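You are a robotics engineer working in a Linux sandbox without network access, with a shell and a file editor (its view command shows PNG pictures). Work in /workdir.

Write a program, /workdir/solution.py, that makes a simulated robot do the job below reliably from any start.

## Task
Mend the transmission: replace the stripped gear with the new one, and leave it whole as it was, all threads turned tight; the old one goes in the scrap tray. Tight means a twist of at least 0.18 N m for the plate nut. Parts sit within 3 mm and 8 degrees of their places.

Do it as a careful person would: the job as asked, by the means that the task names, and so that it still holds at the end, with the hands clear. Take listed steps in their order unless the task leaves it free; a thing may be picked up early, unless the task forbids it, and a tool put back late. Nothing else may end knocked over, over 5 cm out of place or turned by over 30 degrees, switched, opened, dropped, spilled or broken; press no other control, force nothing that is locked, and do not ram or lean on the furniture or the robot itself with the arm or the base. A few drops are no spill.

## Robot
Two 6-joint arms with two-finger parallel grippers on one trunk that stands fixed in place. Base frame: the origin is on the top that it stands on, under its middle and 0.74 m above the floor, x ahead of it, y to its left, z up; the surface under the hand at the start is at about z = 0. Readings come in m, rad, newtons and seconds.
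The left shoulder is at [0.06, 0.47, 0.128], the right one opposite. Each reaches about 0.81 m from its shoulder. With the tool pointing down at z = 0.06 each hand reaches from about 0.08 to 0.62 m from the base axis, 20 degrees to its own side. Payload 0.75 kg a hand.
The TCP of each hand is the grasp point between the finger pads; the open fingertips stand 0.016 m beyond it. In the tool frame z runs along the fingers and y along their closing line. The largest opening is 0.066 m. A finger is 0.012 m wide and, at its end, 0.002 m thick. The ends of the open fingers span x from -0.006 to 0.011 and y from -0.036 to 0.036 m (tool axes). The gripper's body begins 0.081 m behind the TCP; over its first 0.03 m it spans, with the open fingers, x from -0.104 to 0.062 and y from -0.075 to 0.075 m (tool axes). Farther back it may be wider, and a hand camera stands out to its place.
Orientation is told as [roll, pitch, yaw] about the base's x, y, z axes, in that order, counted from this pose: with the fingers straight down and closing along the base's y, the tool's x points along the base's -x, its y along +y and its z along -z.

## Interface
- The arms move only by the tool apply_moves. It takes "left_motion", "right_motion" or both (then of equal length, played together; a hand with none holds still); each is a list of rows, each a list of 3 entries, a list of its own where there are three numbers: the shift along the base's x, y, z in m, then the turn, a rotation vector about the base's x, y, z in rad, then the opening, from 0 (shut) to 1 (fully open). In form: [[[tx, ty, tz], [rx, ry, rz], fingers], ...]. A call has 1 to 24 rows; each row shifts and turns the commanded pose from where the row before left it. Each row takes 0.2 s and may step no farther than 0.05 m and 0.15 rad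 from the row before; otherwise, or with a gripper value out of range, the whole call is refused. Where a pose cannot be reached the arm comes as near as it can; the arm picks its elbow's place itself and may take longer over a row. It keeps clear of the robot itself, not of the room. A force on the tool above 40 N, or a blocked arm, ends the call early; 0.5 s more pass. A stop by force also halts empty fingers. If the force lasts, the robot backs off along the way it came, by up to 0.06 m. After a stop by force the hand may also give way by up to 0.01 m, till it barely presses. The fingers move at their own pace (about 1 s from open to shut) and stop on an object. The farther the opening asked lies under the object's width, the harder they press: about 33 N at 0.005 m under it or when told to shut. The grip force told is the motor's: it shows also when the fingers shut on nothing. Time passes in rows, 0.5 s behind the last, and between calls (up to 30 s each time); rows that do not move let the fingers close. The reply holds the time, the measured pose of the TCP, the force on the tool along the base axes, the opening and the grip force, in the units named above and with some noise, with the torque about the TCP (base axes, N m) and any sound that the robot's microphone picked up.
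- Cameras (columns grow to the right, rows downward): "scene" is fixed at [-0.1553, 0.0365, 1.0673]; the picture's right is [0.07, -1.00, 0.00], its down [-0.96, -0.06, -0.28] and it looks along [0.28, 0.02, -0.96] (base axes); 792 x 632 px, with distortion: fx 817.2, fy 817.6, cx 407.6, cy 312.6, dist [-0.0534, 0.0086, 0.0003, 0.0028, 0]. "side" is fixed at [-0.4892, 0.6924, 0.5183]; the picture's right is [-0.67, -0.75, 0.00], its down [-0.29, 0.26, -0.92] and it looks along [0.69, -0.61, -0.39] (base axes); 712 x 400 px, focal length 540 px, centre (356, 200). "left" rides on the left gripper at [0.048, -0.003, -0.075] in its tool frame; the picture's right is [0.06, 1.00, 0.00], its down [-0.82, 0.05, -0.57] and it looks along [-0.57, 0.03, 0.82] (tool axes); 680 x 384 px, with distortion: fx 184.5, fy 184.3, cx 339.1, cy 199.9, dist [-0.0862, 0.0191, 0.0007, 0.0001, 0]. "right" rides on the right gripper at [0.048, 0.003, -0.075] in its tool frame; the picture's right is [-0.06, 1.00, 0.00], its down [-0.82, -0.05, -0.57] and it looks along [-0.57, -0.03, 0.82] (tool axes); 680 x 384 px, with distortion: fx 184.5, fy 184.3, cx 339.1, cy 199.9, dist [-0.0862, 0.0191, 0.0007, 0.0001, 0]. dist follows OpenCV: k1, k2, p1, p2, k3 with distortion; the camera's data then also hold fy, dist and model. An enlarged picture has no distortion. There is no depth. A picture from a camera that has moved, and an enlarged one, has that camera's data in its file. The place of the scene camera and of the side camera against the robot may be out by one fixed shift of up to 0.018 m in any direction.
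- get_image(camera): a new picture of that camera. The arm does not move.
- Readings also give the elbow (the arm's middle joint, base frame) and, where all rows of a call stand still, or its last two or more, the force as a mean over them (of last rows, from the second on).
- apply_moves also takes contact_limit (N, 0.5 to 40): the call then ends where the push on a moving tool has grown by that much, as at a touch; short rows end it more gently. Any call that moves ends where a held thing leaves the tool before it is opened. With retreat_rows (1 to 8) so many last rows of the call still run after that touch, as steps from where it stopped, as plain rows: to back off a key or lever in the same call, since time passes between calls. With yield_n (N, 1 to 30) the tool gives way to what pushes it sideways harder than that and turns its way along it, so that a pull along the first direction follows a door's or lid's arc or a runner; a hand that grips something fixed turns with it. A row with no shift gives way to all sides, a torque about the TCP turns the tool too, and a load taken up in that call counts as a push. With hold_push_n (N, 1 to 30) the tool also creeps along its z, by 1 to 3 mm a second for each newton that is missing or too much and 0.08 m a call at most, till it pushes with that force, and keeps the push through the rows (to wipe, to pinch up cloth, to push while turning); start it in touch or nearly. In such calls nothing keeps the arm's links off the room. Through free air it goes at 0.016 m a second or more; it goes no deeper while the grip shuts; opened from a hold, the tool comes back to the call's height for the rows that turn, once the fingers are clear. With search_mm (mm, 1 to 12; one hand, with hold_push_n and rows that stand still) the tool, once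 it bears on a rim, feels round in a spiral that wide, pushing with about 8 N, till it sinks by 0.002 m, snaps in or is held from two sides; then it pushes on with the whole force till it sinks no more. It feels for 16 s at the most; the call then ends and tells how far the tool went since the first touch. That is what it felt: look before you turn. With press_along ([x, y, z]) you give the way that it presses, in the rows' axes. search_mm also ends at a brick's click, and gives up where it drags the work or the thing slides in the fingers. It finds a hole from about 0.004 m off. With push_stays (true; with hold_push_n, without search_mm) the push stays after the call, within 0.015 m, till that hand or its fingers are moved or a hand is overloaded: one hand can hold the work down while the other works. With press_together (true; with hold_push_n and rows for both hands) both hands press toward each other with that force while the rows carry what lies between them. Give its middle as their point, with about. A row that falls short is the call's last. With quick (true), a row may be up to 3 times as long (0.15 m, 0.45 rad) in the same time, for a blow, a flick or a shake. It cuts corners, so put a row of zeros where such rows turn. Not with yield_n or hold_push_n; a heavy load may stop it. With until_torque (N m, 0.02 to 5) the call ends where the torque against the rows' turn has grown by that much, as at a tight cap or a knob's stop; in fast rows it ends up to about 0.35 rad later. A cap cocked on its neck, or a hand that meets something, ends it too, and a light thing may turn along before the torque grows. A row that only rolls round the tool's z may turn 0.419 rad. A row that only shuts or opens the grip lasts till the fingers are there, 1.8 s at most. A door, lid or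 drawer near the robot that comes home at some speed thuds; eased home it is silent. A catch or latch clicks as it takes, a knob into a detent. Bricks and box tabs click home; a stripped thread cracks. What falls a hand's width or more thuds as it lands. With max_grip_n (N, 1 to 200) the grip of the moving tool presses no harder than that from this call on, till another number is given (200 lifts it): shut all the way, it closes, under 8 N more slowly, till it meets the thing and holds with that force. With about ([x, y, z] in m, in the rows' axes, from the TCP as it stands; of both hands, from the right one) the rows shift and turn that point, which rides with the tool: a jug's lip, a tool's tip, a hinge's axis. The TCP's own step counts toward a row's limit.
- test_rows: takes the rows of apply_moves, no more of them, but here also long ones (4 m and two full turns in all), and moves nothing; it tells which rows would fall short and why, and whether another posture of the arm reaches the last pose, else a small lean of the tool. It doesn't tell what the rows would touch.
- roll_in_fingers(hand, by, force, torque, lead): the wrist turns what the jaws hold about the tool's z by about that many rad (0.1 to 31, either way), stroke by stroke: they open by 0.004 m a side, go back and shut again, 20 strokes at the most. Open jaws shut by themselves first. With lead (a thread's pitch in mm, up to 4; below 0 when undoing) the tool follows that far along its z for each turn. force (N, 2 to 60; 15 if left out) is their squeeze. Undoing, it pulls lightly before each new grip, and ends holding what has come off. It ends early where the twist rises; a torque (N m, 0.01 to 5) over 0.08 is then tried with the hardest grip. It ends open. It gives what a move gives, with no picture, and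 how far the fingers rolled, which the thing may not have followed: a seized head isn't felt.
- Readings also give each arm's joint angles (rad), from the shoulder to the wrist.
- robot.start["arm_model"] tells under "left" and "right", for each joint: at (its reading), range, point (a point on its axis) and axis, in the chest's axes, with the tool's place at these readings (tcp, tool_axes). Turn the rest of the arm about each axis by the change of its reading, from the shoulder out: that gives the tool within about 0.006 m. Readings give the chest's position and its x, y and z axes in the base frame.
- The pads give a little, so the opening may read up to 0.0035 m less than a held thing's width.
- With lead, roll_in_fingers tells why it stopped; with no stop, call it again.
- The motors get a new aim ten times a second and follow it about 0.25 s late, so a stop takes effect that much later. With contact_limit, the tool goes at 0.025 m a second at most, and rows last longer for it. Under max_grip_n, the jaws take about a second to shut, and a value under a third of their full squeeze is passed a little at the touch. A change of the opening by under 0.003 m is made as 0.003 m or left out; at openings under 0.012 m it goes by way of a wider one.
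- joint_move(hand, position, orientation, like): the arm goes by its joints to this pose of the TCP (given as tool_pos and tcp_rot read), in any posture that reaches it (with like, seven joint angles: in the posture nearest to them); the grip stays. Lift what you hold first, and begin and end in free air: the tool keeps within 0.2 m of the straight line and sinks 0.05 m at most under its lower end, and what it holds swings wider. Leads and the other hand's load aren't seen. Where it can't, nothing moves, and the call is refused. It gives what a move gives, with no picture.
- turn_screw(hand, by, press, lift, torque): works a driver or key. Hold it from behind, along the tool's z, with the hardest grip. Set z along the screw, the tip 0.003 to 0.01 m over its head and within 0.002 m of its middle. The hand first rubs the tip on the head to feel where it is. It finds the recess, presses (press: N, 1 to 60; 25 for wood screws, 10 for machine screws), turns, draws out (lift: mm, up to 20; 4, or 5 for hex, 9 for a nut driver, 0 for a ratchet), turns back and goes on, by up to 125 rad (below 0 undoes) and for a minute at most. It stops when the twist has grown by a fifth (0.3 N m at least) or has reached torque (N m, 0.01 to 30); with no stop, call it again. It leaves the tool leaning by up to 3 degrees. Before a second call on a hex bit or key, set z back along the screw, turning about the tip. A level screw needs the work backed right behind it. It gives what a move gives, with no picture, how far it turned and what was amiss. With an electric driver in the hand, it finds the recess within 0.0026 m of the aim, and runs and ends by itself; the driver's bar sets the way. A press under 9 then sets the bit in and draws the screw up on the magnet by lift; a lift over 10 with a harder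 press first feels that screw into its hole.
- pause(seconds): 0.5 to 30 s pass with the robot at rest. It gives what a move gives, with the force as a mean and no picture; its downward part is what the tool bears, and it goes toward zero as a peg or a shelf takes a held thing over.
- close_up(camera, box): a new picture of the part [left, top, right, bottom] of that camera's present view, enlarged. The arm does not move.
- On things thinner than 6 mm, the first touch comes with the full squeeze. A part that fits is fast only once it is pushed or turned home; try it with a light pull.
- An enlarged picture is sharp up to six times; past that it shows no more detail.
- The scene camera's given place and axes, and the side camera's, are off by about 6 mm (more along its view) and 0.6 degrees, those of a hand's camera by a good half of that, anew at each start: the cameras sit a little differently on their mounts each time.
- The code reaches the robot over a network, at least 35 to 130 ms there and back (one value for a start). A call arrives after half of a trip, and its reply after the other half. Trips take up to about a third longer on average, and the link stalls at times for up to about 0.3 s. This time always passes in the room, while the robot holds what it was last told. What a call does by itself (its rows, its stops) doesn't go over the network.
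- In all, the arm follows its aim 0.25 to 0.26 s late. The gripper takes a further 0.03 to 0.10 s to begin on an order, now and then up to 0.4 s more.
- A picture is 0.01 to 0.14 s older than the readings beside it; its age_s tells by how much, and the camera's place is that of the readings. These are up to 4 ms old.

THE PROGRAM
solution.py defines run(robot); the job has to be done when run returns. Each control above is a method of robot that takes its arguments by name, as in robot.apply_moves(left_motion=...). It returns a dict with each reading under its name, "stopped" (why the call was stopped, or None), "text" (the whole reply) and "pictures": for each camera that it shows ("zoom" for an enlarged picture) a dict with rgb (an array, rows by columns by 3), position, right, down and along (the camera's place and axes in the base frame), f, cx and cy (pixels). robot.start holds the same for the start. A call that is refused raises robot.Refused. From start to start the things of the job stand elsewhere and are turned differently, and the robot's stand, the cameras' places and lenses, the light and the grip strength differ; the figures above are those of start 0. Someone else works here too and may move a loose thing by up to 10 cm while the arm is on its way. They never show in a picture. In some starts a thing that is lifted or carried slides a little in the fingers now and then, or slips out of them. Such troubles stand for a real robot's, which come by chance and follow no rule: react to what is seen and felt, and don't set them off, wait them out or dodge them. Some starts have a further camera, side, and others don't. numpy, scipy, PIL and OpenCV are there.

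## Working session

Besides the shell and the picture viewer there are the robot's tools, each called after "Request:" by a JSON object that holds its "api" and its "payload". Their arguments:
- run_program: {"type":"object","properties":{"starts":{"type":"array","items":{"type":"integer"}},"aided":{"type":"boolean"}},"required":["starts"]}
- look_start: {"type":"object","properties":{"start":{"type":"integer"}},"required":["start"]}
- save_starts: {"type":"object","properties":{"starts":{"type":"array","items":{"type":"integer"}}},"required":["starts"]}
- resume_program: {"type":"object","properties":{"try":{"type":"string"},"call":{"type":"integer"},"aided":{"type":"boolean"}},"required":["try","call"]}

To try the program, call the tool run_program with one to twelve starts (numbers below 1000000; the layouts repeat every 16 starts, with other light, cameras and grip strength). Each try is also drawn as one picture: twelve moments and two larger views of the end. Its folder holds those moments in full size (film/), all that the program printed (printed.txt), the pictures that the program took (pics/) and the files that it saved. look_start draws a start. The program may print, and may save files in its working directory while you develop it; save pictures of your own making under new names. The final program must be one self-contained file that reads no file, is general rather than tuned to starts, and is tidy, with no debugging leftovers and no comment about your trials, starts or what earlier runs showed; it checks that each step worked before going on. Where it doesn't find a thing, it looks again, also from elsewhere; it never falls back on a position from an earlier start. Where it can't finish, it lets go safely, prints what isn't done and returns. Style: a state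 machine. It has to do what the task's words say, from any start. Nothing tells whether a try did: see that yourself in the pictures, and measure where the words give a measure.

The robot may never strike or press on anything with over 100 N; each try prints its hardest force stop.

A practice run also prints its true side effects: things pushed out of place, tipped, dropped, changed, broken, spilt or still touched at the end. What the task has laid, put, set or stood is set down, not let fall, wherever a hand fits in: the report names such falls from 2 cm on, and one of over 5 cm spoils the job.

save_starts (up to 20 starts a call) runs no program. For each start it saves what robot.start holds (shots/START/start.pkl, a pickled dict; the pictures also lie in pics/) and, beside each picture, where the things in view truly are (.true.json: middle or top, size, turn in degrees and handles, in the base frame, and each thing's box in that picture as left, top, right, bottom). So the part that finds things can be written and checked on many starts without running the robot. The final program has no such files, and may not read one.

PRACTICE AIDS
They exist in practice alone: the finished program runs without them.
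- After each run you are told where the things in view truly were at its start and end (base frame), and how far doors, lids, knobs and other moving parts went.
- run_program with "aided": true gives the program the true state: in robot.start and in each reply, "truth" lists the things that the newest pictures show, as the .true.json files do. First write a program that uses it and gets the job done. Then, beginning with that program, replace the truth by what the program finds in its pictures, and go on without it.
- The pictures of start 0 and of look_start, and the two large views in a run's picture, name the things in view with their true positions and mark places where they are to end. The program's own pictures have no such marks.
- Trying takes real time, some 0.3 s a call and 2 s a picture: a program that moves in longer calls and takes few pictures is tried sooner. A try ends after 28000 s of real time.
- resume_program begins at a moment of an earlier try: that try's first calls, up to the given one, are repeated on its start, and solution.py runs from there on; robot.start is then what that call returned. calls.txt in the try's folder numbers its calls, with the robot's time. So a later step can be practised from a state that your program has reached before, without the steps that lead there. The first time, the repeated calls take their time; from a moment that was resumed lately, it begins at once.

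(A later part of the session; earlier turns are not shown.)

```bash
cd /workdir && ls && wc -l src/*.py && cat mk.sh && cat src/a_vision.py
```

```text
__pycache__
mk.sh
pics
runs
shots
solution.py
src
start0
   343 src/a_vision.py
   255 src/b_arm.py
   205 src/c_models.py
   156 src/d_hand.py
   123 src/dev.py
   112 src/e_bench.py
     5 src/ed.py
   104 src/exp2.py
    50 src/exp3.py
    70 src/exp4.py
    89 src/exp5.py
    47 src/exp6.py
    36 src/exp_base.py
   508 src/f_job.py
    25 src/fit1.py
    58 src/fit2.py
    52 src/fit3.py
    70 src/fit4.py
    50 src/fit5.py
    41 src/fit6.py
    20 src/fit7.py
    33 src/kin0.py
    35 src/kin1.py
    16 src/kin2.py
    14 src/look.py
    93 src/off.py
     4 src/off2.py
    23 src/plot.py
     1 src/run.py
    15 src/run12.py
    11 src/run5a.py
    17 src/run5b.py
    25 src/run6a.py
    17 src/sheet.py
    20 src/show.py
    89 src/vis0.py
  2832 total
#!/bin/bash
# mk.sh [extra...]: dev build; mk.sh final: the plain program
cd /workdir; P="src/a_vision.py src/b_arm.py src/c_models.py src/d_hand.py src/e_bench.py src/f_job.py"
if [ "$1" = final ]; then cat $P > solution.py; else cat $P src/dev.py "$@" > solution.py; fi
python3 -m py_compile solution.py && wc -l solution.py
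from dataclasses import dataclass

import cv2
import numpy as np
from scipy.spatial.transform import Rotation

MM, DEG = 1e-3, np.pi / 180
EX, EY, EZ = np.eye(3)


# --------------------------------------------------------------------------- poses

def frame(p=(0, 0, 0), R=np.eye(3)):
    T = np.eye(4)
    T[:3, :3], T[:3, 3] = R, p
    return T


def rot(w):
    return Rotation.from_rotvec(w).as_matrix()


def rotvec(R):
    return Rotation.from_matrix(R[:3, :3]).as_rotvec()


def upright(p, yaw=0.0):
    return frame(p, rot(yaw * EZ))


def yaw_of(T):
    return np.arctan2(T[1, 0], T[0, 0])


def inv(T):
    return frame(-T[:3, :3].T @ T[:3, 3], T[:3, :3].T)


def apply(T, points):
    return np.asarray(points, float) @ T[:3, :3].T + T[:3, 3]


def nudge(T, x):
    """T turned by x[:3] and shifted by x[3:] in its own axes."""
    return T @ frame(x[3:], rot(x[:3]))


def between(A, B):
    """The nudge that takes A to B."""
    D = inv(A) @ B
    return np.r_[rotvec(D), D[:3, 3]]


def shifted(T, d):
    return frame(T[:3, 3] + d, T[:3, :3])


def adjoint(T):
    """Maps a small nudge of the frame T into the axes and origin that T is given in."""
    R = T[:3, :3]
    return np.block([[R, np.zeros((3, 3))], [np.cross(T[:3, 3], R.T).T, R]])


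def wrap(a, period=2 * np.pi):
    return (a + period / 2) % period - period / 2


def spread(turn, shift):
    """A pose covariance from standard deviations in degrees and millimetres."""
    return np.diag(np.r_[np.ones(3) * turn * DEG, np.ones(3) * shift * MM] ** 2)


# --------------------------------------------------------------------------- pictures

BLUE, RED, GREEN, YELLOW, LIGHT, DARK, ANY = range(7)


def channels(rgb):
    """How blue, red, green, yellow, light and dark each pixel is."""
    r, g, b = np.moveaxis(np.maximum(rgb, 0), -1, 0)
    total = r + g + b + 30
    light = np.log(total) / 3
    return np.stack([1.5 * (b - r) / total, 1.5 * (r - np.maximum(g, b)) / total,
                     3 * (g - np.maximum(r, b)) / total, 2.5 * (np.minimum(r, g) - b) / total,
                     light, -light], -1)


class View:
    """A picture with its camera. Points are given in the camera's axes."""

    def __init__(self, picture):
        self.rgb = picture["rgb"].astype(np.float32)
        self.size = np.array(self.rgb.shape[1::-1])
        u, _, vt = np.linalg.svd(np.array([picture[k] for k in ("right", "down", "along")]).T)
        self.told = frame(picture["position"], u @ vt)
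        self.pose = self.told
        self.f = np.array([picture["f"], picture.get("fy", picture["f"])])
        self.centre = np.array([picture["cx"], picture["cy"]]) - 0.5
        self.dist = picture.get("dist")
        self.covered = np.zeros(self.rgb.shape[:2], np.uint8)

    def project(self, Q):
        xy = Q[..., :2] / np.maximum(Q[..., 2:], 1e-3)
        if self.dist is not None:
            k1, k2, p1, p2, k3 = self.dist
            x, y = xy[..., 0], xy[..., 1]
            r2 = x * x + y * y
            bent = np.minimum(r2, 9.0)
            xy = xy * (1 + bent * (k1 + bent * (k2 + bent * k3)))[..., None] + np.stack(
                [2 * p1 * x * y + p2 * (r2 + 2 * x * x), p1 * (r2 + 2 * y * y) + 2 * p2 * x * y], -1)
        return xy * self.f + self.centre

    def pixel(self, points):
        return self.project(apply(inv(self.pose), points))

    def sample(self, uv, image=None, how=cv2.INTER_CUBIC):
        uv = uv.astype(np.float32)
        return cv2.remap(self.rgb if image is None else image, uv[..., 0], uv[..., 1], how,
                         borderMode=cv2.BORDER_REPLICATE)

    def shows(self, uv, margin=3):
        inside = ((uv > margin) & (uv < self.size - 1 - margin)).all(-1)
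        u, v = np.moveaxis(uv.clip(0, self.size - 1).round().astype(int), -1, 0)
        return inside & (self.covered[v, u] == 0)

    def on_level(self, centre, n, step):
        """The picture laid flat round a point, n pixels to each side, and where it shows anything."""
        s = np.arange(-n, n + 1) * step
        Q = apply(inv(self.pose), centre + np.stack(np.broadcast_arrays(s, s[:, None], 0), -1))
        uv = self.project(Q)
        fine = self.f[0] * step / np.linalg.norm(Q[n, n])
        smooth = cv2.GaussianBlur(self.rgb, (0, 0), max(0.5 * fine, 0.3))
        return self.sample(uv, smooth, cv2.INTER_LINEAR), self.shows(uv) & (Q[..., 2] > 0.02)

    def box_round(self, points, grow=0):
        """The part of the picture that holds these points; None if they lie outside."""
        uv = self.pixel(points)
        low, high = np.maximum(uv.min(0) - grow, 0), np.minimum(uv.max(0) + grow, self.size)
        return [int(x) for x in (*low, *high)] if (high - low).min() > 12 else None

    def cover(self, Q, grow=3):
        """Marks the hull of these points as hidden."""
        Q = Q[Q[:, 2] > 0.005]
        if len(Q):
            hull = cv2.convexHull(self.project(Q).clip(-2e4, 2e4).astype(np.int32))
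            cv2.fillConvexPoly(self.covered, hull, 1)
            cv2.polylines(self.covered, [hull], True, 1, 2 * grow + 1)


# --------------------------------------------------------------------------- edge models
# An edge model has a row for each point on an edge: the point, the edge's direction, a
# direction toward the edge's inner side, and the channel that is higher on that side.

def line(a, b, inward, channel, n):
    a, b = np.array(a, float), np.array(b, float)
    t = (np.arange(n)[:, None] + 0.5) / n
    return np.c_[a + t * (b - a), np.tile(np.r_[(b - a) / np.linalg.norm(b - a), inward, channel], (n, 1))]


def circle(centre, r, channel, n=32, side=1, arc=(0, 2 * np.pi)):
    a = arc[0] + (np.arange(n) + 0.5) / n * (arc[1] - arc[0])
    out = np.c_[np.cos(a), np.sin(a), 0 * a]
    return np.c_[centre + r * out, np.cross(EZ, out), -side * out, np.full(n, channel)]


def polygon(corners, channel, n, side=1):
    """The outline of a level polygon whose corners run anticlockwise."""
    sides = np.roll(corners, -1, 0) - corners
    t = 0.12 + 0.76 * (np.arange(n)[:, None] + 0.5) / n
    points = (corners[:, None] + t * sides[:, None]).reshape(-1, 3)
    along = np.repeat(sides / np.linalg.norm(sides, axis=1, keepdims=True), n, 0)
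    return np.c_[points, along, side * np.cross(EZ, along), np.full(len(points), channel)]


def ring(centre, r, n, phase=0.0):
    a = phase + np.arange(n) * 2 * np.pi / n
    return centre + np.c_[r * np.cos(a), r * np.sin(a), 0 * a]


def moved(T, edges):
    R = T[:3, :3].T
    return np.c_[apply(T, edges[:, :3]), edges[:, 3:6] @ R, edges[:, 6:9] @ R, edges[:, 9]]


def unhidden(edges, eye, posts=(), boxes=()):
    """The edges not hidden by upright cylinders (x, y, r, foot, top) or boxes (low, high)."""
    P = edges[:, :3]
    d = eye - P + 1e-9
    hidden = np.zeros(len(P), bool)
    for x, y, r, foot, top in posts:
        t0, t1 = ((foot - P[:, 2]) / d[:, 2]).clip(0.002), (top - P[:, 2]) / d[:, 2]
        q = P[:, :2] - [x, y]
        t = (-(q * d[:, :2]).sum(1) / (d[:, :2] ** 2).sum(1)).clip(t0, np.maximum(t0, t1))
        hidden |= (t1 > t0) & (np.linalg.norm(q + t[:, None] * d[:, :2], axis=1) < r)
    for low, high in boxes:
        a, b = (low - P) / d, (high - P) / d
        hidden |= np.maximum(np.minimum(a, b).max(1), 0.003) < np.maximum(a, b).min(1)
    return edges[~hidden]


def in_picture(view, pose, edges):
    """Pixels of the edge points, with their directions and outward normals in the picture."""
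    Q = moved(pose, edges)
    uv = view.project(Q[:, :3])
    along = view.project(Q[:, :3] + 1e-4 * Q[:, 3:6]) - uv
    along /= np.linalg.norm(along, axis=1, keepdims=True) + 1e-12
    normal = np.c_[-along[:, 1], along[:, 0]]
    inward = view.project(Q[:, :3] + 1e-4 * Q[:, 6:9]) - uv
    return uv, along, -normal * np.sign((normal * inward).sum(1) + 1e-12)[:, None]


def find_edges(view, uv, along, normal, channel, reach):
    """For each point, how far along its normal the picture shows that kind of edge (or NaN)."""
    s = np.arange(-np.ceil(reach) - 2, np.ceil(reach) + 2.01, 0.5)
    across = uv[:, None] + s[None, :, None] * normal[:, None]
    profile = sum(view.sample(across + k * along[:, None]) for k in (-1, 0, 1)) / 3
    slope = np.linalg.norm(profile[:, 2:] - profile[:, :-2], axis=2)[:, 2:-2]
    level = channels(profile)
    step = level[:, :-6] - level[:, 6:]
    step = np.concatenate([step, np.abs(step).max(-1, keepdims=True)], -1)
    step = np.take_along_axis(step, channel[:, None, None], 2)[..., 0]
    s = s[3:-3]
    peak = np.zeros(slope.shape, bool)
    peak[:, 1:-1] = (slope[:, 1:-1] >= slope[:, :-2]) & (slope[:, 1:-1] > slope[:, 2:])
    score = np.where(peak & (step > 0.02), np.sqrt(step.clip(0, 0.25) * slope), 0)
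    score = score * np.exp(-0.5 * (s / reach) ** 2)
    i, k = np.arange(len(uv)), score.argmax(1).clip(1, len(s) - 2)
    a, b, c = slope[i, k - 1], slope[i, k], slope[i, k + 1]
    return np.where(score[i, k] > 0, s[k] + 0.25 * (a - c) / np.minimum(a - 2 * b + c, -1e-6), np.nan)


class Fit:
    """A model's pose in a camera's axes, refined on the picture's edges from a first guess.

    model(eye) gives the edges that show from the point eye. The prior is a pose and its
    covariance. Afterwards share tells what part of the edges was found where it should be,
    and info how well the picture alone fixes the pose.
    """

    def __init__(self, view, model, prior, cov, guess=None, reaches=(6, 4, 3, 2, 2), noise=1.0):
        self.view, self.pose = view, prior if guess is None else guess
        self.share, self.count, self.info = 0.0, 0, np.zeros((6, 6))
        stiffness = np.linalg.inv(cov)
        for reach in reaches:
            edges = model(inv(self.pose)[:3, 3])
            uv, along, normal = in_picture(view, self.pose, edges)
            seen = view.shows(uv)
            self.edges = edges = edges[seen]
            if len(edges) < 8:
                self.share, self.count = 0.0, 0
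                break
            offset = find_edges(view, uv[seen], along[seen], normal[seen], edges[:, 9].astype(int), reach)
            ok = ~np.isnan(offset)
            P, n = edges[ok, :3], normal[seen][ok]
            target = uv[seen][ok] + offset[ok, None] * n
            for _ in range(3):
                Q = apply(self.pose, P)
                miss = ((view.project(Q) - target) * n).sum(1)
                g = np.c_[n * view.f, -(n * view.f * Q[:, :2]).sum(1) / Q[:, 2]] / Q[:, 2:] @ self.pose[:3, :3]
                J = np.c_[np.cross(P, g), g]
                weight = (1 + (miss / (0.35 * reach)) ** 2) ** -2 / noise ** 2
                self.info = J.T @ (weight[:, None] * J)
                pull = J.T @ (weight * miss) + stiffness @ between(prior, self.pose)
                self.pose = nudge(self.pose, -np.linalg.solve(self.info + stiffness, pull))
            self.good = np.zeros(len(edges), bool)
            self.good[ok] = np.abs(miss) < 0.35 * reaches[-1]
            self.count = int(self.good.sum())
            self.share = self.count / len(edges)
        off = between(prior, self.pose)
        self.strain = off @ stiffness @ off
        self.cov = np.linalg.inv(self.info + stiffness)
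        self.merit = self.count - 0.5 * len(self.edges) - self.strain


def rough_pose(view, model, prior, cov, rng):
    """A pose drawn from a wide prior and narrowed down until the model's contrasts show."""
    maps = channels(cv2.GaussianBlur(view.rgb, (0, 0), 1.0))
    mean, shape = np.zeros(6), cov
    for _ in range(12):
        pose = nudge(prior, mean)
        edges = model(inv(pose)[:3, 3])
        edges = edges[edges[:, 9] != ANY]
        if len(edges) < 8:
            break
        edges = edges[::max(1, len(edges) // 160)]
        normal, channel = in_picture(view, pose, edges)[2], edges[:, 9].astype(int)
        x = rng.multivariate_normal(mean, shape, 400, method="cholesky")
        points = np.einsum("kij,nj->kni", rot(x[:, :3]), edges[:, :3]) + x[:, None, 3:]
        uv = view.project(apply(prior, points))
        gap = np.clip(0.6 * np.median(((uv - uv.mean(0)) * normal).sum(-1).std(0)), 1.5, 12)
        inner, outer = (maps[p[..., 1], p[..., 0], channel] for p in (
            (uv + k * gap * normal).clip(0, view.size - 1).round().astype(int) for k in (-1, 1)))
        score = ((inner - outer).clip(-0.05, 0.25) * view.shows(uv)).sum(1)
        best = x[np.argsort(-score)[:30]]
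        mean, shape = best.mean(0), 0.75 * np.cov(best.T) + 0.25 * shape
    return nudge(prior, mean)


def search_fit(view, model, prior, cov, enough, tries=6, **options):
    """The best of several fits: from the prior itself, then from rough searches round it."""
    rng = np.random.default_rng(0)
    best = Fit(view, model, prior, cov, **options)
    for _ in range(tries):
        if best.share >= enough:
            break
        fit = Fit(view, model, prior, cov, rough_pose(view, model, prior, cov, rng), **options)
        if fit.merit > best.merit:
            best = fit
    return best


def sweep(view, edges, centre, half, step, turns, count):
    """The likeliest poses of a flat edge model within half of a centre on its level, best first."""
    level = edges[:, 2].mean() * EZ
    pad, n = int(np.hypot(*edges[:, :2].T).max() / step) + 2, int(half / step)
    rgb, shown = view.on_level(centre + level, n + pad, step)
    down, across = np.gradient(channels(cv2.GaussianBlur(rgb, (0, 0), 1.0)), axis=(0, 1))
    slope = (across + 1j * down).astype(np.complex64) * shown[..., None]
    slope /= np.abs(slope) + 0.012
    fields = [*np.moveaxis(slope, -1, 0).copy(), 0.75 * slope[..., LIGHT] ** 2 + 0.25 * slope[..., BLUE] ** 2]
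    scores = np.zeros((len(turns), 2 * n + 1, 2 * n + 1), np.float32)
    for score, turn in zip(scores, turns):
        for row in moved(upright([0, 0, 0], turn), edges):
            (u, v), channel = (row[:2] / step).round().astype(int) + pad, int(row[9])
            facing = complex(row[6], -row[7]) ** (2 if channel == ANY else 1)
            score += (fields[channel][v:v + 2 * n + 1, u:u + 2 * n + 1] * facing).real
    best, poses = scores.max(0), []
    for _ in range(count):
        v, u = np.unravel_index(best.argmax(), best.shape)
        poses.append(upright(centre + step * np.array([u - n, v - n, 0]), turns[scores[:, v, u].argmax()]))
        cv2.circle(best, (int(u), int(v)), max(pad // 3, 2), -1e9, -1)
    return poses


def polish(view, model, pose, half, turn):
    """The pose within half and turn of this one, on its level, at which a model's top face matches best."""
    edges = model(apply(inv(pose), view.pose[:3, 3]))
    if len(edges) < 8:
        return pose
    top = edges[edges[:, 2] > edges[:, 2].max() - 0.002]
    step = min(1.5 * DEG, 0.0008 / np.hypot(*top[:, :2].T).max())
    turns = yaw_of(pose) + step * np.arange(-int(turn / step), int(turn / step) + 1)
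    return sweep(view, top, pose[:3, 3], half, 0.0004, turns, 1)[0]
```

```bash
cd /workdir && cat src/b_arm.py
```

```text
# --------------------------------------------------------------------------- arms

TOOL_DOWN = np.diag([-1.0, 1, -1])
JOINTS = [0, 1, 3, 4, 5, 6]
FULL_OPENING = 0.066
SLACK = np.array([0.12, 0.7, 0.5, 0.18, 0.22, 0.16]) * DEG  # lead that overcomes each joint's friction
STIFFNESS = np.array([480.0, 480, 480, 80, 80, 80])         # N m per rad of lead
TOUCH = 9.0                                                 # more force than friction alone shows


class Trouble(Exception):
    """A step did not go as it should."""


def tool(p, yaw):
    return frame(p, rot(yaw * EZ) @ TOOL_DOWN)


def heading(T):
    return yaw_of(T[:3, :3] @ TOOL_DOWN)


class Arm:
    """One arm, steered joint by joint so that its friction can be led.

    Its poses are true ones: the readings corrected by joint offsets and a shift of the
    base, which a Kalman filter learns from the hand camera's pictures.
    """

    def __init__(self, robot, side):
        self.robot, self.side, self.reply = robot, side, robot.start
        model, chest = robot.start["arm_model"][side], np.array(robot.start["chest position"])
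        self.zero, self.limits, self.points, axes = (
            np.array(model[key])[JOINTS] for key in ("at", "range", "point", "axis"))
        self.points = self.points + chest
        self.axes = axes / np.linalg.norm(axes, axis=1, keepdims=True)
        self.home = frame(model["tcp"] + chest, Rotation.from_matrix(np.transpose(model["tool_axes"])).as_matrix())
        self.offsets, self.base = np.zeros(6), np.eye(4)
        self.cov = np.diag(np.r_[np.array([1.2, 1, 1, 3, 3, 3, 2]) * DEG, 10 * MM, 10 * MM, 1.5 * MM] ** 2)
        self.sag, self.slack = np.array([0, -0.7, -0.5, 0, 0, 0]) * DEG, SLACK.copy()
        self.opening, self.q = FULL_OPENING, self.zero
        self.take_reply(robot.start)
        self.command, self.adrift = self.reading(), True

    def __getitem__(self, name):
        return self.reply[f"{self.side}_{name}"]

    def reading(self):
        return frame(self["tool_pos"], Rotation.from_euler("xyz", self["tcp_rot"]).as_matrix() @ TOOL_DOWN)

    def take_reply(self, reply):
        self.reply, before = reply, self.q
        q = np.array(self["joint angles"])[JOINTS]
        T, J = self.chain(q)
        J = J[3:]
        self.q = q + J.T @ np.linalg.solve(J @ J.T + 0.09 * np.eye(3), between(T, self.reading())[3:])
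        self.cov[:6, :6] += np.diag((0.012 * np.abs(self.q - before).clip(0, 0.5) + 0.01 * DEG) ** 2)

    # ----- kinematics

    def chain(self, q):
        """The tool's pose at these joint angles, and the Jacobian in the tool's axes."""
        G, axes, points = np.eye(4), [], []
        for axis, point, R in zip(self.axes, self.points, rot(self.axes * (q - self.zero)[:, None])):
            axes.append(G[:3, :3] @ axis)
            points.append(apply(G, point))
            G = G @ frame(point - R @ point, R)
        T = G @ self.home
        return T, np.c_[axes @ T[:3, :3], np.cross(axes, T[:3, 3] - points) @ T[:3, :3]].T

    def pose_at(self, q):
        return self.base @ self.chain(q + self.offsets)[0]

    @property
    def pose(self):
        return self.pose_at(self.q)

    def solve(self, T, q=None):
        """The joint angles for a true pose, nearest to q or else with the elbow up; None if out of reach."""
        goal, fresh = inv(self.base) @ T, q is None
        if fresh:
            ahead, aim = self.home[:2, 3] - self.points[0, :2], goal[:2, 3] - self.points[0, :2]
            swing = wrap(np.arctan2(*aim[::-1]) - np.arctan2(*ahead[::-1])) * self.axes[0, 2]
            q = np.array([self.zero[0] + swing, 0.3, 1.6, 0, 1.25, 0]) - self.offsets
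            q[5] += wrap(heading(goal) - heading(self.chain(q + self.offsets)[0])) * np.sign(self.axes[5, 2])
        for _ in range(25):
            now, J = self.chain(q + self.offsets)
            miss = between(now, goal)
            if np.abs(miss).max() < 1e-6:
                if fresh:
                    q[5] = wrap(q[5])
                room = np.minimum(q - self.limits[:, 0], self.limits[:, 1] - q)
                return q if room.min() > 0.04 and room[2] > 0.12 else None
            step = np.linalg.solve(J.T @ J + 1e-7 * np.eye(6), J.T @ miss)
            q = q + step * min(1, 0.3 / np.abs(step).max())
        return None

    def reaches(self, T):
        """Whether the arm gets to this pose with its elbow bent and its wrist not wound up."""
        q = self.solve(T)
        return q is not None and q[2] > 40 * DEG and abs(q[5]) < 160 * DEG

    # ----- calibration

    def sensitivity(self):
        """How the tool's true pose changes with the filter's state."""
        T, J = self.chain(self.q + self.offsets)
        return np.c_[J, adjoint(inv(T))[:, 2:]]

    def learn(self, H, spread_before, change, spread_after):
        """Takes in a measurement that moved a quantity H @ state and narrowed its spread."""
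        gain = self.cov @ H.T @ np.linalg.inv(spread_before)
        x = gain @ change
        self.offsets, self.base = self.offsets + x[:6], nudge(self.base, np.r_[0, 0, x[6:]])
        self.cov = self.cov - gain @ (spread_before - spread_after) @ gain.T

    # ----- motion

    def play(self, joint_rows, openings=None, **options):
        """Sends these joint aims as rows; tells whether they all ran."""
        rows = []
        for q, self.opening in zip(joint_rows, openings or [self.opening] * len(joint_rows)):
            T = self.chain(q)[0]
            rows.append([(T[:3, 3] - self.command[:3, 3]).tolist(),
                         rotvec(T[:3, :3] @ self.command[:3, :3].T).tolist(), float(self.opening / FULL_OPENING)])
            self.command = T
        if any(np.linalg.norm(shift) > 0.049 or np.linalg.norm(turn) > 0.147 for shift, turn, _ in rows):
            options["quick"] = True
        while rows:
            self.take_reply(self.robot.apply_moves(**{f"{self.side}_motion": rows[:24]}, **options))
            rows = rows[24:]
            if self.reply["stopped"] or "out of reach" in self.reply["text"]:
                # The arm holds on where it is, and the lead that bears its weight is only roughly known.
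                self.command, self.adrift = self.chain(self.q + self.sag)[0], True
                return False
        return True

    def resync(self):
        """Makes sure of the commanded pose after a call that ended early. For free air only."""
        T = self.chain(self.q + self.sag)[0]
        angles = Rotation.from_matrix(T[:3, :3] @ TOOL_DOWN).as_euler("xyz")
        self.take_reply(self.robot.joint_move(hand=self.side, position=T[:3, 3].tolist(),
                                              orientation=angles.tolist(), like=list(self["joint angles"])))
        self.command, self.adrift = T, False

    def path(self, goal, pace):
        """Joint angles along the straight way to a pose, at most pace metres apart."""
        end = self.solve(goal)
        if end is None:
            raise Trouble(f"the {self.side} arm cannot reach {goal[:3, 3].round(3)}")
        start, roll = self.pose, np.r_[np.zeros(5), end[5] - self.q[5]]
        x = between(start, self.pose_at(end - roll))
        n = int(max(np.linalg.norm(x[3:]) / pace, np.linalg.norm(x[:3]) / 0.1, abs(roll[5]) / 0.3)) + 1
        q, way = self.q, [self.q]
        for t in np.arange(1, n + 1) / n:
            q = self.solve(nudge(start, t * x), q)
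            if q is None:
                q = self.q + t * (end - roll - self.q)
            way.append(q + t * roll)
        return np.array(way)

    def lead(self, push):
        """The joints' lead with which the tool presses down by so many newtons."""
        T, J = self.chain(self.q + self.offsets)
        return J[3:].T @ T[2, :3] * -push / STIFFNESS

    @property
    def pushed(self):
        """The upward force on the tool."""
        return self["contact_force"][2]

    def move(self, goal, pace=0.035, free=True, push=0.0):
        """Goes straight to a pose. In free air the joints' lead is learnt; push adds a downward force."""
        way = self.path(goal, pace)
        J = self.chain(way[-1] + self.offsets)[1]
        lever = np.maximum(np.linalg.norm(J[3:], axis=0), 0.05)
        travel = np.ptp(way, axis=0) * lever
        far = travel.max() > 0.03
        moving = travel > np.array([0.9, 0.9, 0.9, 0, 0, 0.3]) * MM
        if not far:
            # Stiff joints with little to do stay as they are; the wrist makes up for them.
            weighted = J / np.array([DEG, DEG, DEG, 0.3 * MM, 0.3 * MM, MM])[:, None]
            change = np.where(moving, 0, way[0] - way[-1])
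            change[moving] = -np.linalg.lstsq(weighted[:, moving], weighted @ change, rcond=None)[0]
            way = way + np.linspace(0, 1, len(way))[:, None] * change
            moving &= np.abs(way[-1] - way[0]) * lever > 0.15 * MM
        direction = np.sign(np.diff(way, axis=0)) * moving
        ramp = np.linspace(0, 1, len(way))[1:, None]
        if not self.play(way[1:] + self.sag + self.slack * direction + ramp * self.lead(push)):
            raise Trouble(f"the {self.side} arm was stopped: {self.reply['stopped'] or 'out of reach'}")
        if free and abs(self.pushed) < TOUCH:
            short = ((way[-1] - self.q) * moving).clip(-0.02, 0.02)
            self.sag = self.sag + (0.8 if far else 0.5) * short
            if not far:
                self.slack = (self.slack + 0.25 * short * direction[-1]).clip(0.5 * SLACK, 1.8 * SLACK)

    def miss(self, goal):
        """How far the tool is from a pose: sideways, in height and in angle."""
        T = self.pose
        d = T[:3, 3] - goal[:3, 3]
        return np.hypot(*d[:2]), abs(d[2]), np.linalg.norm(between(goal, T)[:3])

    def settle(self, goal, sideways=0.7 * MM, height=1.5 * MM, angle=0.8 * DEG, tries=6):
        """Corrects the pose until it is this near the goal or the tool touches something."""
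        for _ in range(tries):
            if np.all(np.less(self.miss(goal), (sideways, height, angle))) or self.pushed > TOUCH:
                break
            self.move(goal)

    def lower_until_touch(self):
        while self.pushed < TOUCH and self.pose[2, 3] > 0.018:
            self.move(shifted(self.pose, -0.006 * EZ), free=False)

    def twist(self, angle, push=0.0, step=0.4, **options):
        """Turns the tool about its own axis, anticlockwise from above; tells whether it got all the way."""
        rest = self.q + self.sag + self.lead(push)
        turns = np.linspace(0, angle, int(abs(angle) / step) + 2)[1:] * np.sign(self.axes[5, 2])
        return self.play([rest + turn * np.eye(6)[5] for turn in turns], **options)

    def lifts(self):
        """Pulls lightly; tells whether the held part comes up."""
        before = self.pose
        self.move(shifted(before, 0.005 * EZ), 0.003, free=False)
        return self.pose[2, 3] - before[2, 3] > 0.003

    def press(self, force):
        """Presses down harder and harder, until something snaps in or the push reads this much."""
        rest = self.q + self.sag
        for push in range(12, 80, 6):
            if not self.play([rest + self.lead(push)] * 2) or "snap" in self.reply["text"] or self.pushed > force:
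                break
        self.play([rest] * 3)

    def torque_up(self, torque):
        """Turns clockwise in small steps until the twist reads this much; tells whether it about did."""
        peak = 0.0
        for step in range(20):
            self.twist(-0.085, step=0.045)
            peak = max(peak, self["moment"][2])
            if peak > torque or (step > 5 and peak < 0.3 * torque):
                break
        return peak > 0.8 * torque

    def jiggle(self, push=12.0):
        """Presses down while the wrist circles and rocks, so that a part finds its way past a chamfer."""
        rest = self.q + self.sag + self.lead(push)
        self.play([rest + min(t / 3, 1) * DEG * np.array([0, 0, 0, 1.2 * np.cos(t), 1.2 * np.sin(t), 3 * np.sin(2 * t)])
                   for t in np.arange(1, 15) * 0.9] + [rest])

    def set_fingers(self, opening, **options):
        """Lets the joints rest, then opens or shuts the fingers."""
        rest = self.q + self.sag
        self.play([rest] * 4, [self.opening] * 2 + [np.clip(opening, 0, FULL_OPENING)] * 2, **options)
```

```bash
cd /workdir && cat src/c_models.py src/d_hand.py
```

```text
# --------------------------------------------------------------------------- the transmission
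# Its frame has the origin on the table under its middle and y along its length. A part's frame
# has the origin in the middle of its foot and x toward a corner of its bore.

MID_SHAFT, OUT_SHAFT, MOTOR, STUD = 0.0137, -0.0244, 0.048, 0.0859
MID_TOP, OUT_HEX, OUT_TOP, STUD_TOP, PLATE_TOP = 0.1198, 0.1355, 0.1455, 0.1279, 0.1165
MODULE = 0.00127


def cog(z, teeth, tip, root, channel, phase=0.0, widths=(0.00066, 0.00138), side=1):
    tooth = np.array([[root, -widths[1], z], [tip, -widths[0], z], [tip, widths[0], z], [root, widths[1], z]])
    turns = rot((phase + np.arange(teeth)[:, None] * 2 * np.pi / teeth) * EZ)
    return polygon(np.einsum("kij,nj->kni", turns, tooth).reshape(-1, 3), channel, 1, side)


def spur(z, teeth, channel, phase=0.0):
    tip = MODULE * (teeth + 2) / 2
    return cog(z, teeth, tip, tip - 0.00275, channel, phase)


def bore(z, channel):
    return polygon(ring(z * EZ, 0.00756, 6), channel, 5)


def holes(z, pitch, channel):
    return np.vstack([circle(c, 0.004, channel, 10) for c in ring(z * EZ, pitch, 6, 30 * DEG)])


def oblong(x0, x1, y0, y1, z):
    return np.array([[x0, y0, z], [x1, y0, z], [x1, y1, z], [x0, y1, z]])


def drum(r, foot, top, rim, channel):
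    """A chamfered cylinder: its outline, and the near half of the rim of its top face."""
    def edges(eye):
        toward, half = np.arctan2(eye[1], eye[0]), np.arccos(min(1, r / np.hypot(*eye[:2])))
        return np.vstack([circle(top * EZ, r, channel, 28, arc=(toward + half, toward + 2 * np.pi - half)),
                          circle(foot * EZ, r, channel, 24, arc=(toward - 0.9 * half, toward + 0.9 * half)),
                          circle(rim[1] * EZ, rim[0], LIGHT, 16, arc=(toward - half, toward + half))])
    return edges


def fixed(*edges):
    edges = np.vstack(edges)
    return lambda eye: edges


KNOB, KNOB_FOOT = (cog(z, 12, 0.013, 0.0114, channel, 0, (0.00094, 0.0023))
                   for z, channel in ((0.0201, ANY), (0.0063, DARK)))
NUT_HOLE = circle(0.0201 * EZ, 0.00326, DARK, 20)
BEARINGS = np.vstack([circle([0, y, 0.0095], r, channel, 28, side) for y in (MID_SHAFT, OUT_SHAFT)
                      for r, channel, side in ((0.0141, BLUE, -1), (0.0119, RED, 1))])
PLATE = np.vstack([BEARINGS] + [edges for s in (-1, 1) for edges in (
    line([s * 0.0218, -0.098, 0.009], [s * 0.0218, 0.098, 0.009], -s * EX, ANY, 50),
    line([-0.02, s * 0.0999, 0.009], [0.02, s * 0.0999, 0.009], -s * EY, ANY, 20),
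    circle([0, s * STUD, 0.009], 0.0033, BLUE, 16, -1))])


def nut_edges(eye):
    near = KNOB_FOOT[:, :2] @ eye[:2] > 0.009 * np.hypot(*eye[:2])
    return np.vstack([KNOB, NUT_HOLE, KNOB_FOOT[near]])


def pulley_edges(eye):
    return np.vstack([drum(0.0213, 0.0002, 0.0173, (0.021, 0.0175), RED)(eye), bore(0.0176, DARK)])


def spacer_edges(eye):
    return np.vstack([drum(0.0105, 0.0005, 0.0097, (0.0105, 0.0098), YELLOW)(eye),
                      circle(0.0102 * EZ, 0.00815, ANY, 24)])


@dataclass(eq=False)
class Thing:
    name: str
    edges: callable       # its edge model as seen from a point
    face: np.ndarray      # a flat edge model to search for it
    radius: float         # its outline is a rectangle of these half sides, grown by this radius
    height: float
    period: float         # the least turn after which it looks the same; 0 if it is round
    half: tuple = (0, 0)
    doubt: float = 0.4    # mm by which its model may be out in height
    pose: np.ndarray = None

    def hull(self, grow=0.0):
        """Points round the thing."""
        rim = ring(0 * EZ, self.radius + grow, 16, 0.1)
        rim[:, :2] += np.sign(rim[:, :2]) * self.half
        if any(self.half):
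            rim = np.vstack([rim * [1, k, 1] for k in (1, 0.75, 0.5, 0.25)])
        return np.vstack([rim - grow * EZ, rim + (self.height + grow) * EZ])

    def prism(self, pose):
        return [*pose[:2, 3], yaw_of(pose), *self.half, self.radius, pose[2, 3] + self.height]

    def turns(self, yaw):
        """All the turns at which to look for it, as near to this one as may be."""
        return yaw + np.arange(-self.period / 2, self.period / 2 + 1e-6, 6 * DEG)


@dataclass(eq=False)
class Part(Thing):
    width: float = 0.0    # what the fingers read on it
    tips: float = 0.002   # how high over its foot the fingertips take it
    y: float = 0.0        # where its foot sits in the transmission
    foot: float = 0.0
    clear: float = 0.0    # the top of what it slides over
    entry: float = 0.0    # where the fit gets close
    keyed: bool = False   # it goes on only at certain turns
    side: str = ""        # the arm that handles it, and that hand's heading at the transmission
    heading: float = 0.0
    swing: tuple = ()     # for a nut, the headings between which the hand can turn it
    place: str = "rig"    # rig, hand, table, tray or lost
    home: bool = True     # on the rig, it is seated and fastened
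    jammed: bool = False  # on the rig, it has to come off again
    spot: tuple = None    # its pose and the hand's heading where it is put aside


def gear(name, teeth, pitch, colour, **more):
    radius = MODULE * (teeth + 2) / 2
    edges = fixed(spur(0.0127, teeth, ANY), holes(0.0127, pitch, ANY), bore(0.0127, ANY))
    face = np.vstack([holes(0.0127, pitch, DARK), bore(0.0127, DARK), circle(0.0127 * EZ, radius - MODULE, colour)])
    return Part(name, edges, face, radius, 0.0127, 60 * DEG, keyed=True, **more)


def nut(y, swing, side, heading):
    return Part(f"{side} nut", nut_edges, np.vstack([KNOB, NUT_HOLE, NUT_HOLE]), 0.013, 0.0201, 30 * DEG,
                width=0.0233, tips=0.008, y=y, foot=PLATE_TOP, clear=STUD_TOP, entry=STUD_TOP,
                side=side, heading=heading, swing=tuple(np.radians(swing)))


def make_parts():
    left, right = dict(side="left", heading=-90 * DEG), dict(side="right", heading=90 * DEG)
    middle, out = dict(y=MID_SHAFT, clear=MID_TOP, entry=MID_TOP), dict(y=OUT_SHAFT, clear=OUT_TOP, entry=OUT_HEX)
    return {part.name: part for part in (
        nut(STUD, (-200, 60), **left), nut(-STUD, (-75, 135), **right),
        Part("keeper", drum(0.011, 0.0005, 0.0145, (0.0102, 0.0152), GREEN), circle(0.015 * EZ, 0.011, GREEN),
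             0.011, 0.0152, 0, width=0.0211, tips=0.003, foot=0.1358, **dict(out, entry=OUT_TOP), **right),
        Part("pulley", pulley_edges, np.vstack([circle(0.0176 * EZ, 0.0212, RED), bore(0.0176, DARK)]),
             0.0213, 0.0176, 60 * DEG, width=0.0406, foot=0.117, keyed=True, **out, **right),
        Part("plate", fixed(PLATE), BEARINGS, 0.002, 0.009, 180 * DEG, (0.02, 0.098),
             width=0.0435, foot=0.1075, keyed=True, **dict(out, y=0), **right),
        Part("spacer", spacer_edges, np.vstack([circle(0.01 * EZ, 0.0105, YELLOW), circle(0.01 * EZ, 0.008, DARK)]),
             0.0105, 0.0102, 0, width=0.0198, foot=0.0965, **out, **right),
        gear("output gear", 36, 0.0142, ANY, width=0.0435, foot=0.0838, **out, **right),
        Part("pinion", fixed(spur(0.0235, 24, LIGHT, 7.5 * DEG), bore(0.0235, ANY)),
             np.vstack([circle(0.0235 * EZ, 0.0152, YELLOW), bore(0.0235, DARK)]),
             0.0165, 0.0235, 60 * DEG, width=0.0285, tips=0.009, foot=0.0828, keyed=True, **middle, **left),
        gear("old gear", 42, 0.0165, RED, width=0.0518, foot=0.0701, **middle, side="right", heading=-60 * DEG),
        gear("new gear", 42, 0.0165, LIGHT, width=0.0518, foot=0.0701, **middle, **left,
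             place="lost", home=False))}


def make_tray():
    rim, foot = (polygon(oblong(-a, a, -b, b, z), RED, 22) for a, b, z in ((0.0557, 0.0657, 0.025), (0.0497, 0.0597, 0.001)))

    def outline(eye):
        wall_shows = (np.cross(rim[:, 3:6], rim[:, :3] - foot[:, :3]) * (eye - rim[:, :3])).sum(1) > 0
        return np.where(wall_shows[:, None], foot, rim)
    return Thing("scrap tray", outline, rim, 0.005, 0.025, 180 * DEG, (0.05, 0.06), doubt=4)


FRAME = np.vstack(
    [polygon(oblong(-0.034, -0.0259, -0.0601, 0, 0.0665), BLUE, 10, -1),
     polygon(ring([0, MID_SHAFT, MID_TOP], 0.0054, 6, 90 * DEG), ANY, 4),
     circle([0, OUT_SHAFT, OUT_TOP], 0.003, ANY, 16), circle([0, MOTOR, 0.0825], 0.0026, LIGHT, 12)]
    + [circle([0, y, 0.0675], 0.01527, BLUE, 28, -1) for y in (MID_SHAFT, OUT_SHAFT)]
    + [edges for s in (-1, 1) for edges in (
        circle([0, s * STUD, STUD_TOP], 0.00202, ANY, 16),
        polygon(ring([0, s * STUD, 0.1068], 0.00706, 6), BLUE, 3, -1),
        line([s * 0.0369, -0.098, 0.0638], [s * 0.0369, 0.098, 0.0638], -s * EX, BLUE, 50),
        line([-0.033, s * 0.1048, 0.0638], [0.033, s * 0.1048, 0.0638], -s * EY, BLUE, 20))])
POSTS = [(0, MID_SHAFT, 0.0073, 0.067, 0.117), (0, OUT_SHAFT, 0.0073, 0.067, 0.133),
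         (0, OUT_SHAFT, 0.004, 0.13, 0.1435), (0, OUT_SHAFT, 0.01, 0.067, 0.0838), (0, MOTOR, 0.009, 0.07, 0.082)]
POSTS += [(0, s * STUD, r, foot, top) for s in (-1, 1) for r, foot, top in ((0.007, 0.066, 0.1065), (0.003, 0.1, 0.1265))]


def unhidden_on_rig(edges, eye, parts):
    """The edges, in the transmission's frame, that neither its own posts nor these parts on it hide."""
    posts = [(0, p.y, p.radius + 0.0005, p.foot, p.foot + p.height) for p in parts if p.name != "plate"]
    boxes = [(np.array([-0.0225, -0.1005, p.foot]), np.array([0.0225, 0.1005, PLATE_TOP]))
             for p in parts if p.name == "plate"]
    return unhidden(edges, eye, POSTS + posts, boxes)


def rig_model(parts):
    """The edge model of the transmission with these parts on it."""
    def edges(eye):
        shown = [unhidden_on_rig(FRAME, eye, parts)]
        for part in parts:
            if part.name in ("plate", "keeper"):
                seat = upright([0, part.y, part.foot])
                others = [other for other in parts if other is not part]
                shown.append(unhidden_on_rig(moved(seat, part.edges(eye - seat[:3, 3])), eye, others))
        return np.vstack(shown)
    return edges


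def make_rig(parts):
    """The whole transmission, which is found by the blue plate with its red bearing."""
    face = np.vstack([polygon(oblong(-0.022, 0.022, -0.1, 0.1, PLATE_TOP), BLUE, 14),
                      moved(upright([0, 0, 0.1075]), BEARINGS[:len(BEARINGS) // 2])])
    return Thing("transmission", rig_model(parts), face, 0.002, 0.067, 360 * DEG, (0.035, 0.103))


# --------------------------------------------------------------------------- hands

TIP = 0.016                        # the fingertips stand this far beyond the grasp point
FINGER_CORNER = np.array([0.0084, 0, TIP])
FINGER_BACK, FINGER_FRONT = np.array([0.192, 0.466, -1]), np.array([-0.354, 0.099, -1])


def finger_corners(opening, sign):
    near = FINGER_CORNER + sign * opening / 2 * EY
    return near, near - 0.01 * EX, near + sign * 0.0017 * EY, np.array([1, sign, 1])


def finger_edges(opening):
    edges = []
    for sign in (-1, 1):
        near, far, outer, mirror = finger_corners(opening - 0.0002, sign)
        back, front = FINGER_BACK * mirror, FINGER_FRONT * mirror
        edges += [line(near - 0.001 * EX, far + 0.001 * EX, sign * EY, DARK, 16),
                  line(outer + 0.001 * back, outer + 0.018 * back, -EX, DARK, 20),
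                  line(far + 0.001 * front, far + 0.018 * front, sign * EY, DARK, 20)]
    return np.vstack(edges)


def finger_hull(opening, sign):
    near, far, outer, mirror = finger_corners(opening, sign)
    return np.array([near, far, outer, outer + 0.08 * FINGER_BACK * mirror,
                     far + 0.08 * FINGER_FRONT * [1, 0, 1], far + 0.08 * np.array([-0.354, 0.466 * sign, -1])])


def finger_points(opening):
    return np.vstack([hull[[0, 1, 2, 2]] + t * (hull[[4, 4, 3, 5]] - hull[[1, 1, 2, 2]])
                      for hull in (finger_hull(opening, -1), finger_hull(opening, 1)) for t in np.linspace(0, 1, 9)])


def gripper_points(opening):
    """Points on the fingers, the camera and the underside of the gripper's body."""
    body = [[x, y, -0.079] for x in np.linspace(-0.104, 0.062, 13) for y in np.linspace(-0.075, 0.075, 11)]
    return np.vstack([finger_points(opening), body, oblong(0.035, 0.065, -0.02, 0.02, -0.06)])


class Hand(Arm):
    """An arm with its gripper, its camera and the part that it holds."""

    def __init__(self, robot, side):
        super().__init__(robot, side)
        self.lens = View(robot.start["pictures"][side])
        self.mount = inv(self.reading()) @ self.lens.told
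        self.part = self.grasp = self.blind = None
        self.calibrated = False
        self.outward = 1 if side == "left" else -1
        self.facing = -self.outward * 90 * DEG

    @property
    def camera(self):
        return self.pose @ self.mount

    @property
    def load(self):
        """The pose of the held part."""
        return self.pose @ self.grasp

    def aim(self, pose, facing, keyed=False):
        """The tool's pose that has the held part at this pose, turned so that the hand faces about this way."""
        yaw = yaw_of(self.load) + facing - heading(self.pose)
        if keyed:
            yaw += wrap(yaw_of(pose) - yaw, self.part.period)
        return upright(pose[:3, 3], yaw) @ inv(self.grasp)

    def grips(self, part):
        return abs(self["width"] - part.width) < 0.0035 and self["finger_force"] > 3

    def picture(self, points, grow=10):
        """An enlarged picture of these points, in which the fingers count as hidden."""
        self.lens.pose = self.camera
        box = self.lens.box_round(points, grow)
        if box is None or box[1] > 0.6 * self.lens.size[1]:
            raise Trouble(f"the {self.side} camera does not face what it should look at")
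        box[3] = min(box[3], int(0.66 * self.lens.size[1]))
        view = View(self.robot.close_up(camera=self.side, box=box)["pictures"]["zoom"])
        view.pose = self.camera
        for sign in (-1, 1):
            view.cover(apply(inv(self.mount), finger_hull(self["width"], sign)), 5)
        return view

    def mask_load(self, view):
        if self.part:
            view.cover(apply(inv(self.mount) @ self.grasp, self.part.hull(0.0015)))
        return view

    def bench_picture(self, points):
        """A picture of the bench top, in which the load and the transmission count as hidden too."""
        view = self.mask_load(self.picture(points))
        view.cover(apply(inv(self.camera), self.blind))
        return view

    def calibrate_camera(self):
        """Finds the camera's place on the gripper from the outline of the fingers."""
        edges = finger_edges(self["width"])
        view = self.picture(apply(self.pose, edges[:, :3]), 14)
        view.covered[:] = 0
        lever = adjoint(self.mount)
        fit = search_fit(view, fixed(edges), inv(self.mount), lever @ spread(0.25, 3.5) @ lever.T, 0.8)
        if fit.share > 0.6:
            self.mount = inv(fit.pose)
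        return fit.share > 0.6

    def expect(self, pose, doubt=0.0):
        """A thing's pose in the camera, its covariance, and how it depends on the arm's filter."""
        H = -adjoint(inv(pose) @ self.pose) @ self.sensitivity()
        lever = adjoint(inv(pose) @ self.camera)
        return inv(self.camera) @ pose, H @ self.cov @ H.T + lever @ spread(0.08, 0.15) @ lever.T + doubt, H

    def sight_fixed(self, view, model, pose, doubt=0.0, tries=8, **options):
        """Corrects the arm's pose by a model that stands at this pose; gives the model's pose, or None."""
        prior, cov, H = self.expect(pose, doubt)
        fit = search_fit(view, model, prior, cov, 0.72, tries, **options)
        if fit.share < 0.55 or fit.count < 30:
            return None
        self.learn(H, cov, between(prior, fit.pose), fit.cov)
        view.pose = self.camera
        return self.camera @ fit.pose

    def sight_lying(self, thing, pose, half):
        """The pose of a thing that stands upright within half of this pose, or None."""
        reach = thing.hull(half).clip([-1, -1, 0], [1, 1, thing.height])
        view = self.bench_picture(apply(pose, reach))
        for guess in sweep(view, thing.face, pose[:3, 3], half, 0.0007, thing.turns(yaw_of(pose)), 3):
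            guess = polish(view, thing.edges, guess, 0.003, 8 * DEG * bool(thing.period))
            found = self.sight_fixed(view, thing.edges, guess, spread([0.3, 0.3, 3], [2, 2, thing.doubt]), 0)
            if found is not None:
                return upright([*found[:2, 3], pose[2, 3]], yaw_of(found))
        return None

    def sight_held(self, view=None):
        """Measures how the held part sits in the fingers; it may have slid."""
        part, load = self.part, self.load
        view = view or self.picture(apply(load, part.hull(0.008)))
        prior = inv(self.mount) @ self.grasp
        axes = adjoint(frame(R=self.grasp[:3, :3].T))
        fits = []
        for drop, doubt in ((0, 1), (0.003, 3), (0.006, 3), (-0.003, 3), (0.009, 3)):
            cov = axes @ spread([0.7, 0.7 * doubt, 10], [1.2 * doubt, 0.5, 1.2 * doubt]) @ axes.T
            turn = min(part.period / 2, 30 * DEG if part.radius > 0.01 else 4 * DEG)
            guess = polish(view, part.edges, shifted(load, -drop * EZ), 0.005, turn)
            fits += [Fit(view, part.edges, prior, cov, inv(self.camera) @ guess)]
            if doubt > 1:
                fits += [Fit(view, part.edges, prior, cov, inv(self.camera) @ guess, reaches=(12, 9, 6, 4, 3, 2, 2))]
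            fit = max(fits, key=lambda fit: fit.merit)
            if fit.share > 0.8:
                break
        if fit.share > 0.55 and fit.count > 20:
            self.grasp = self.mount @ fit.pose
            return True
        return False
```

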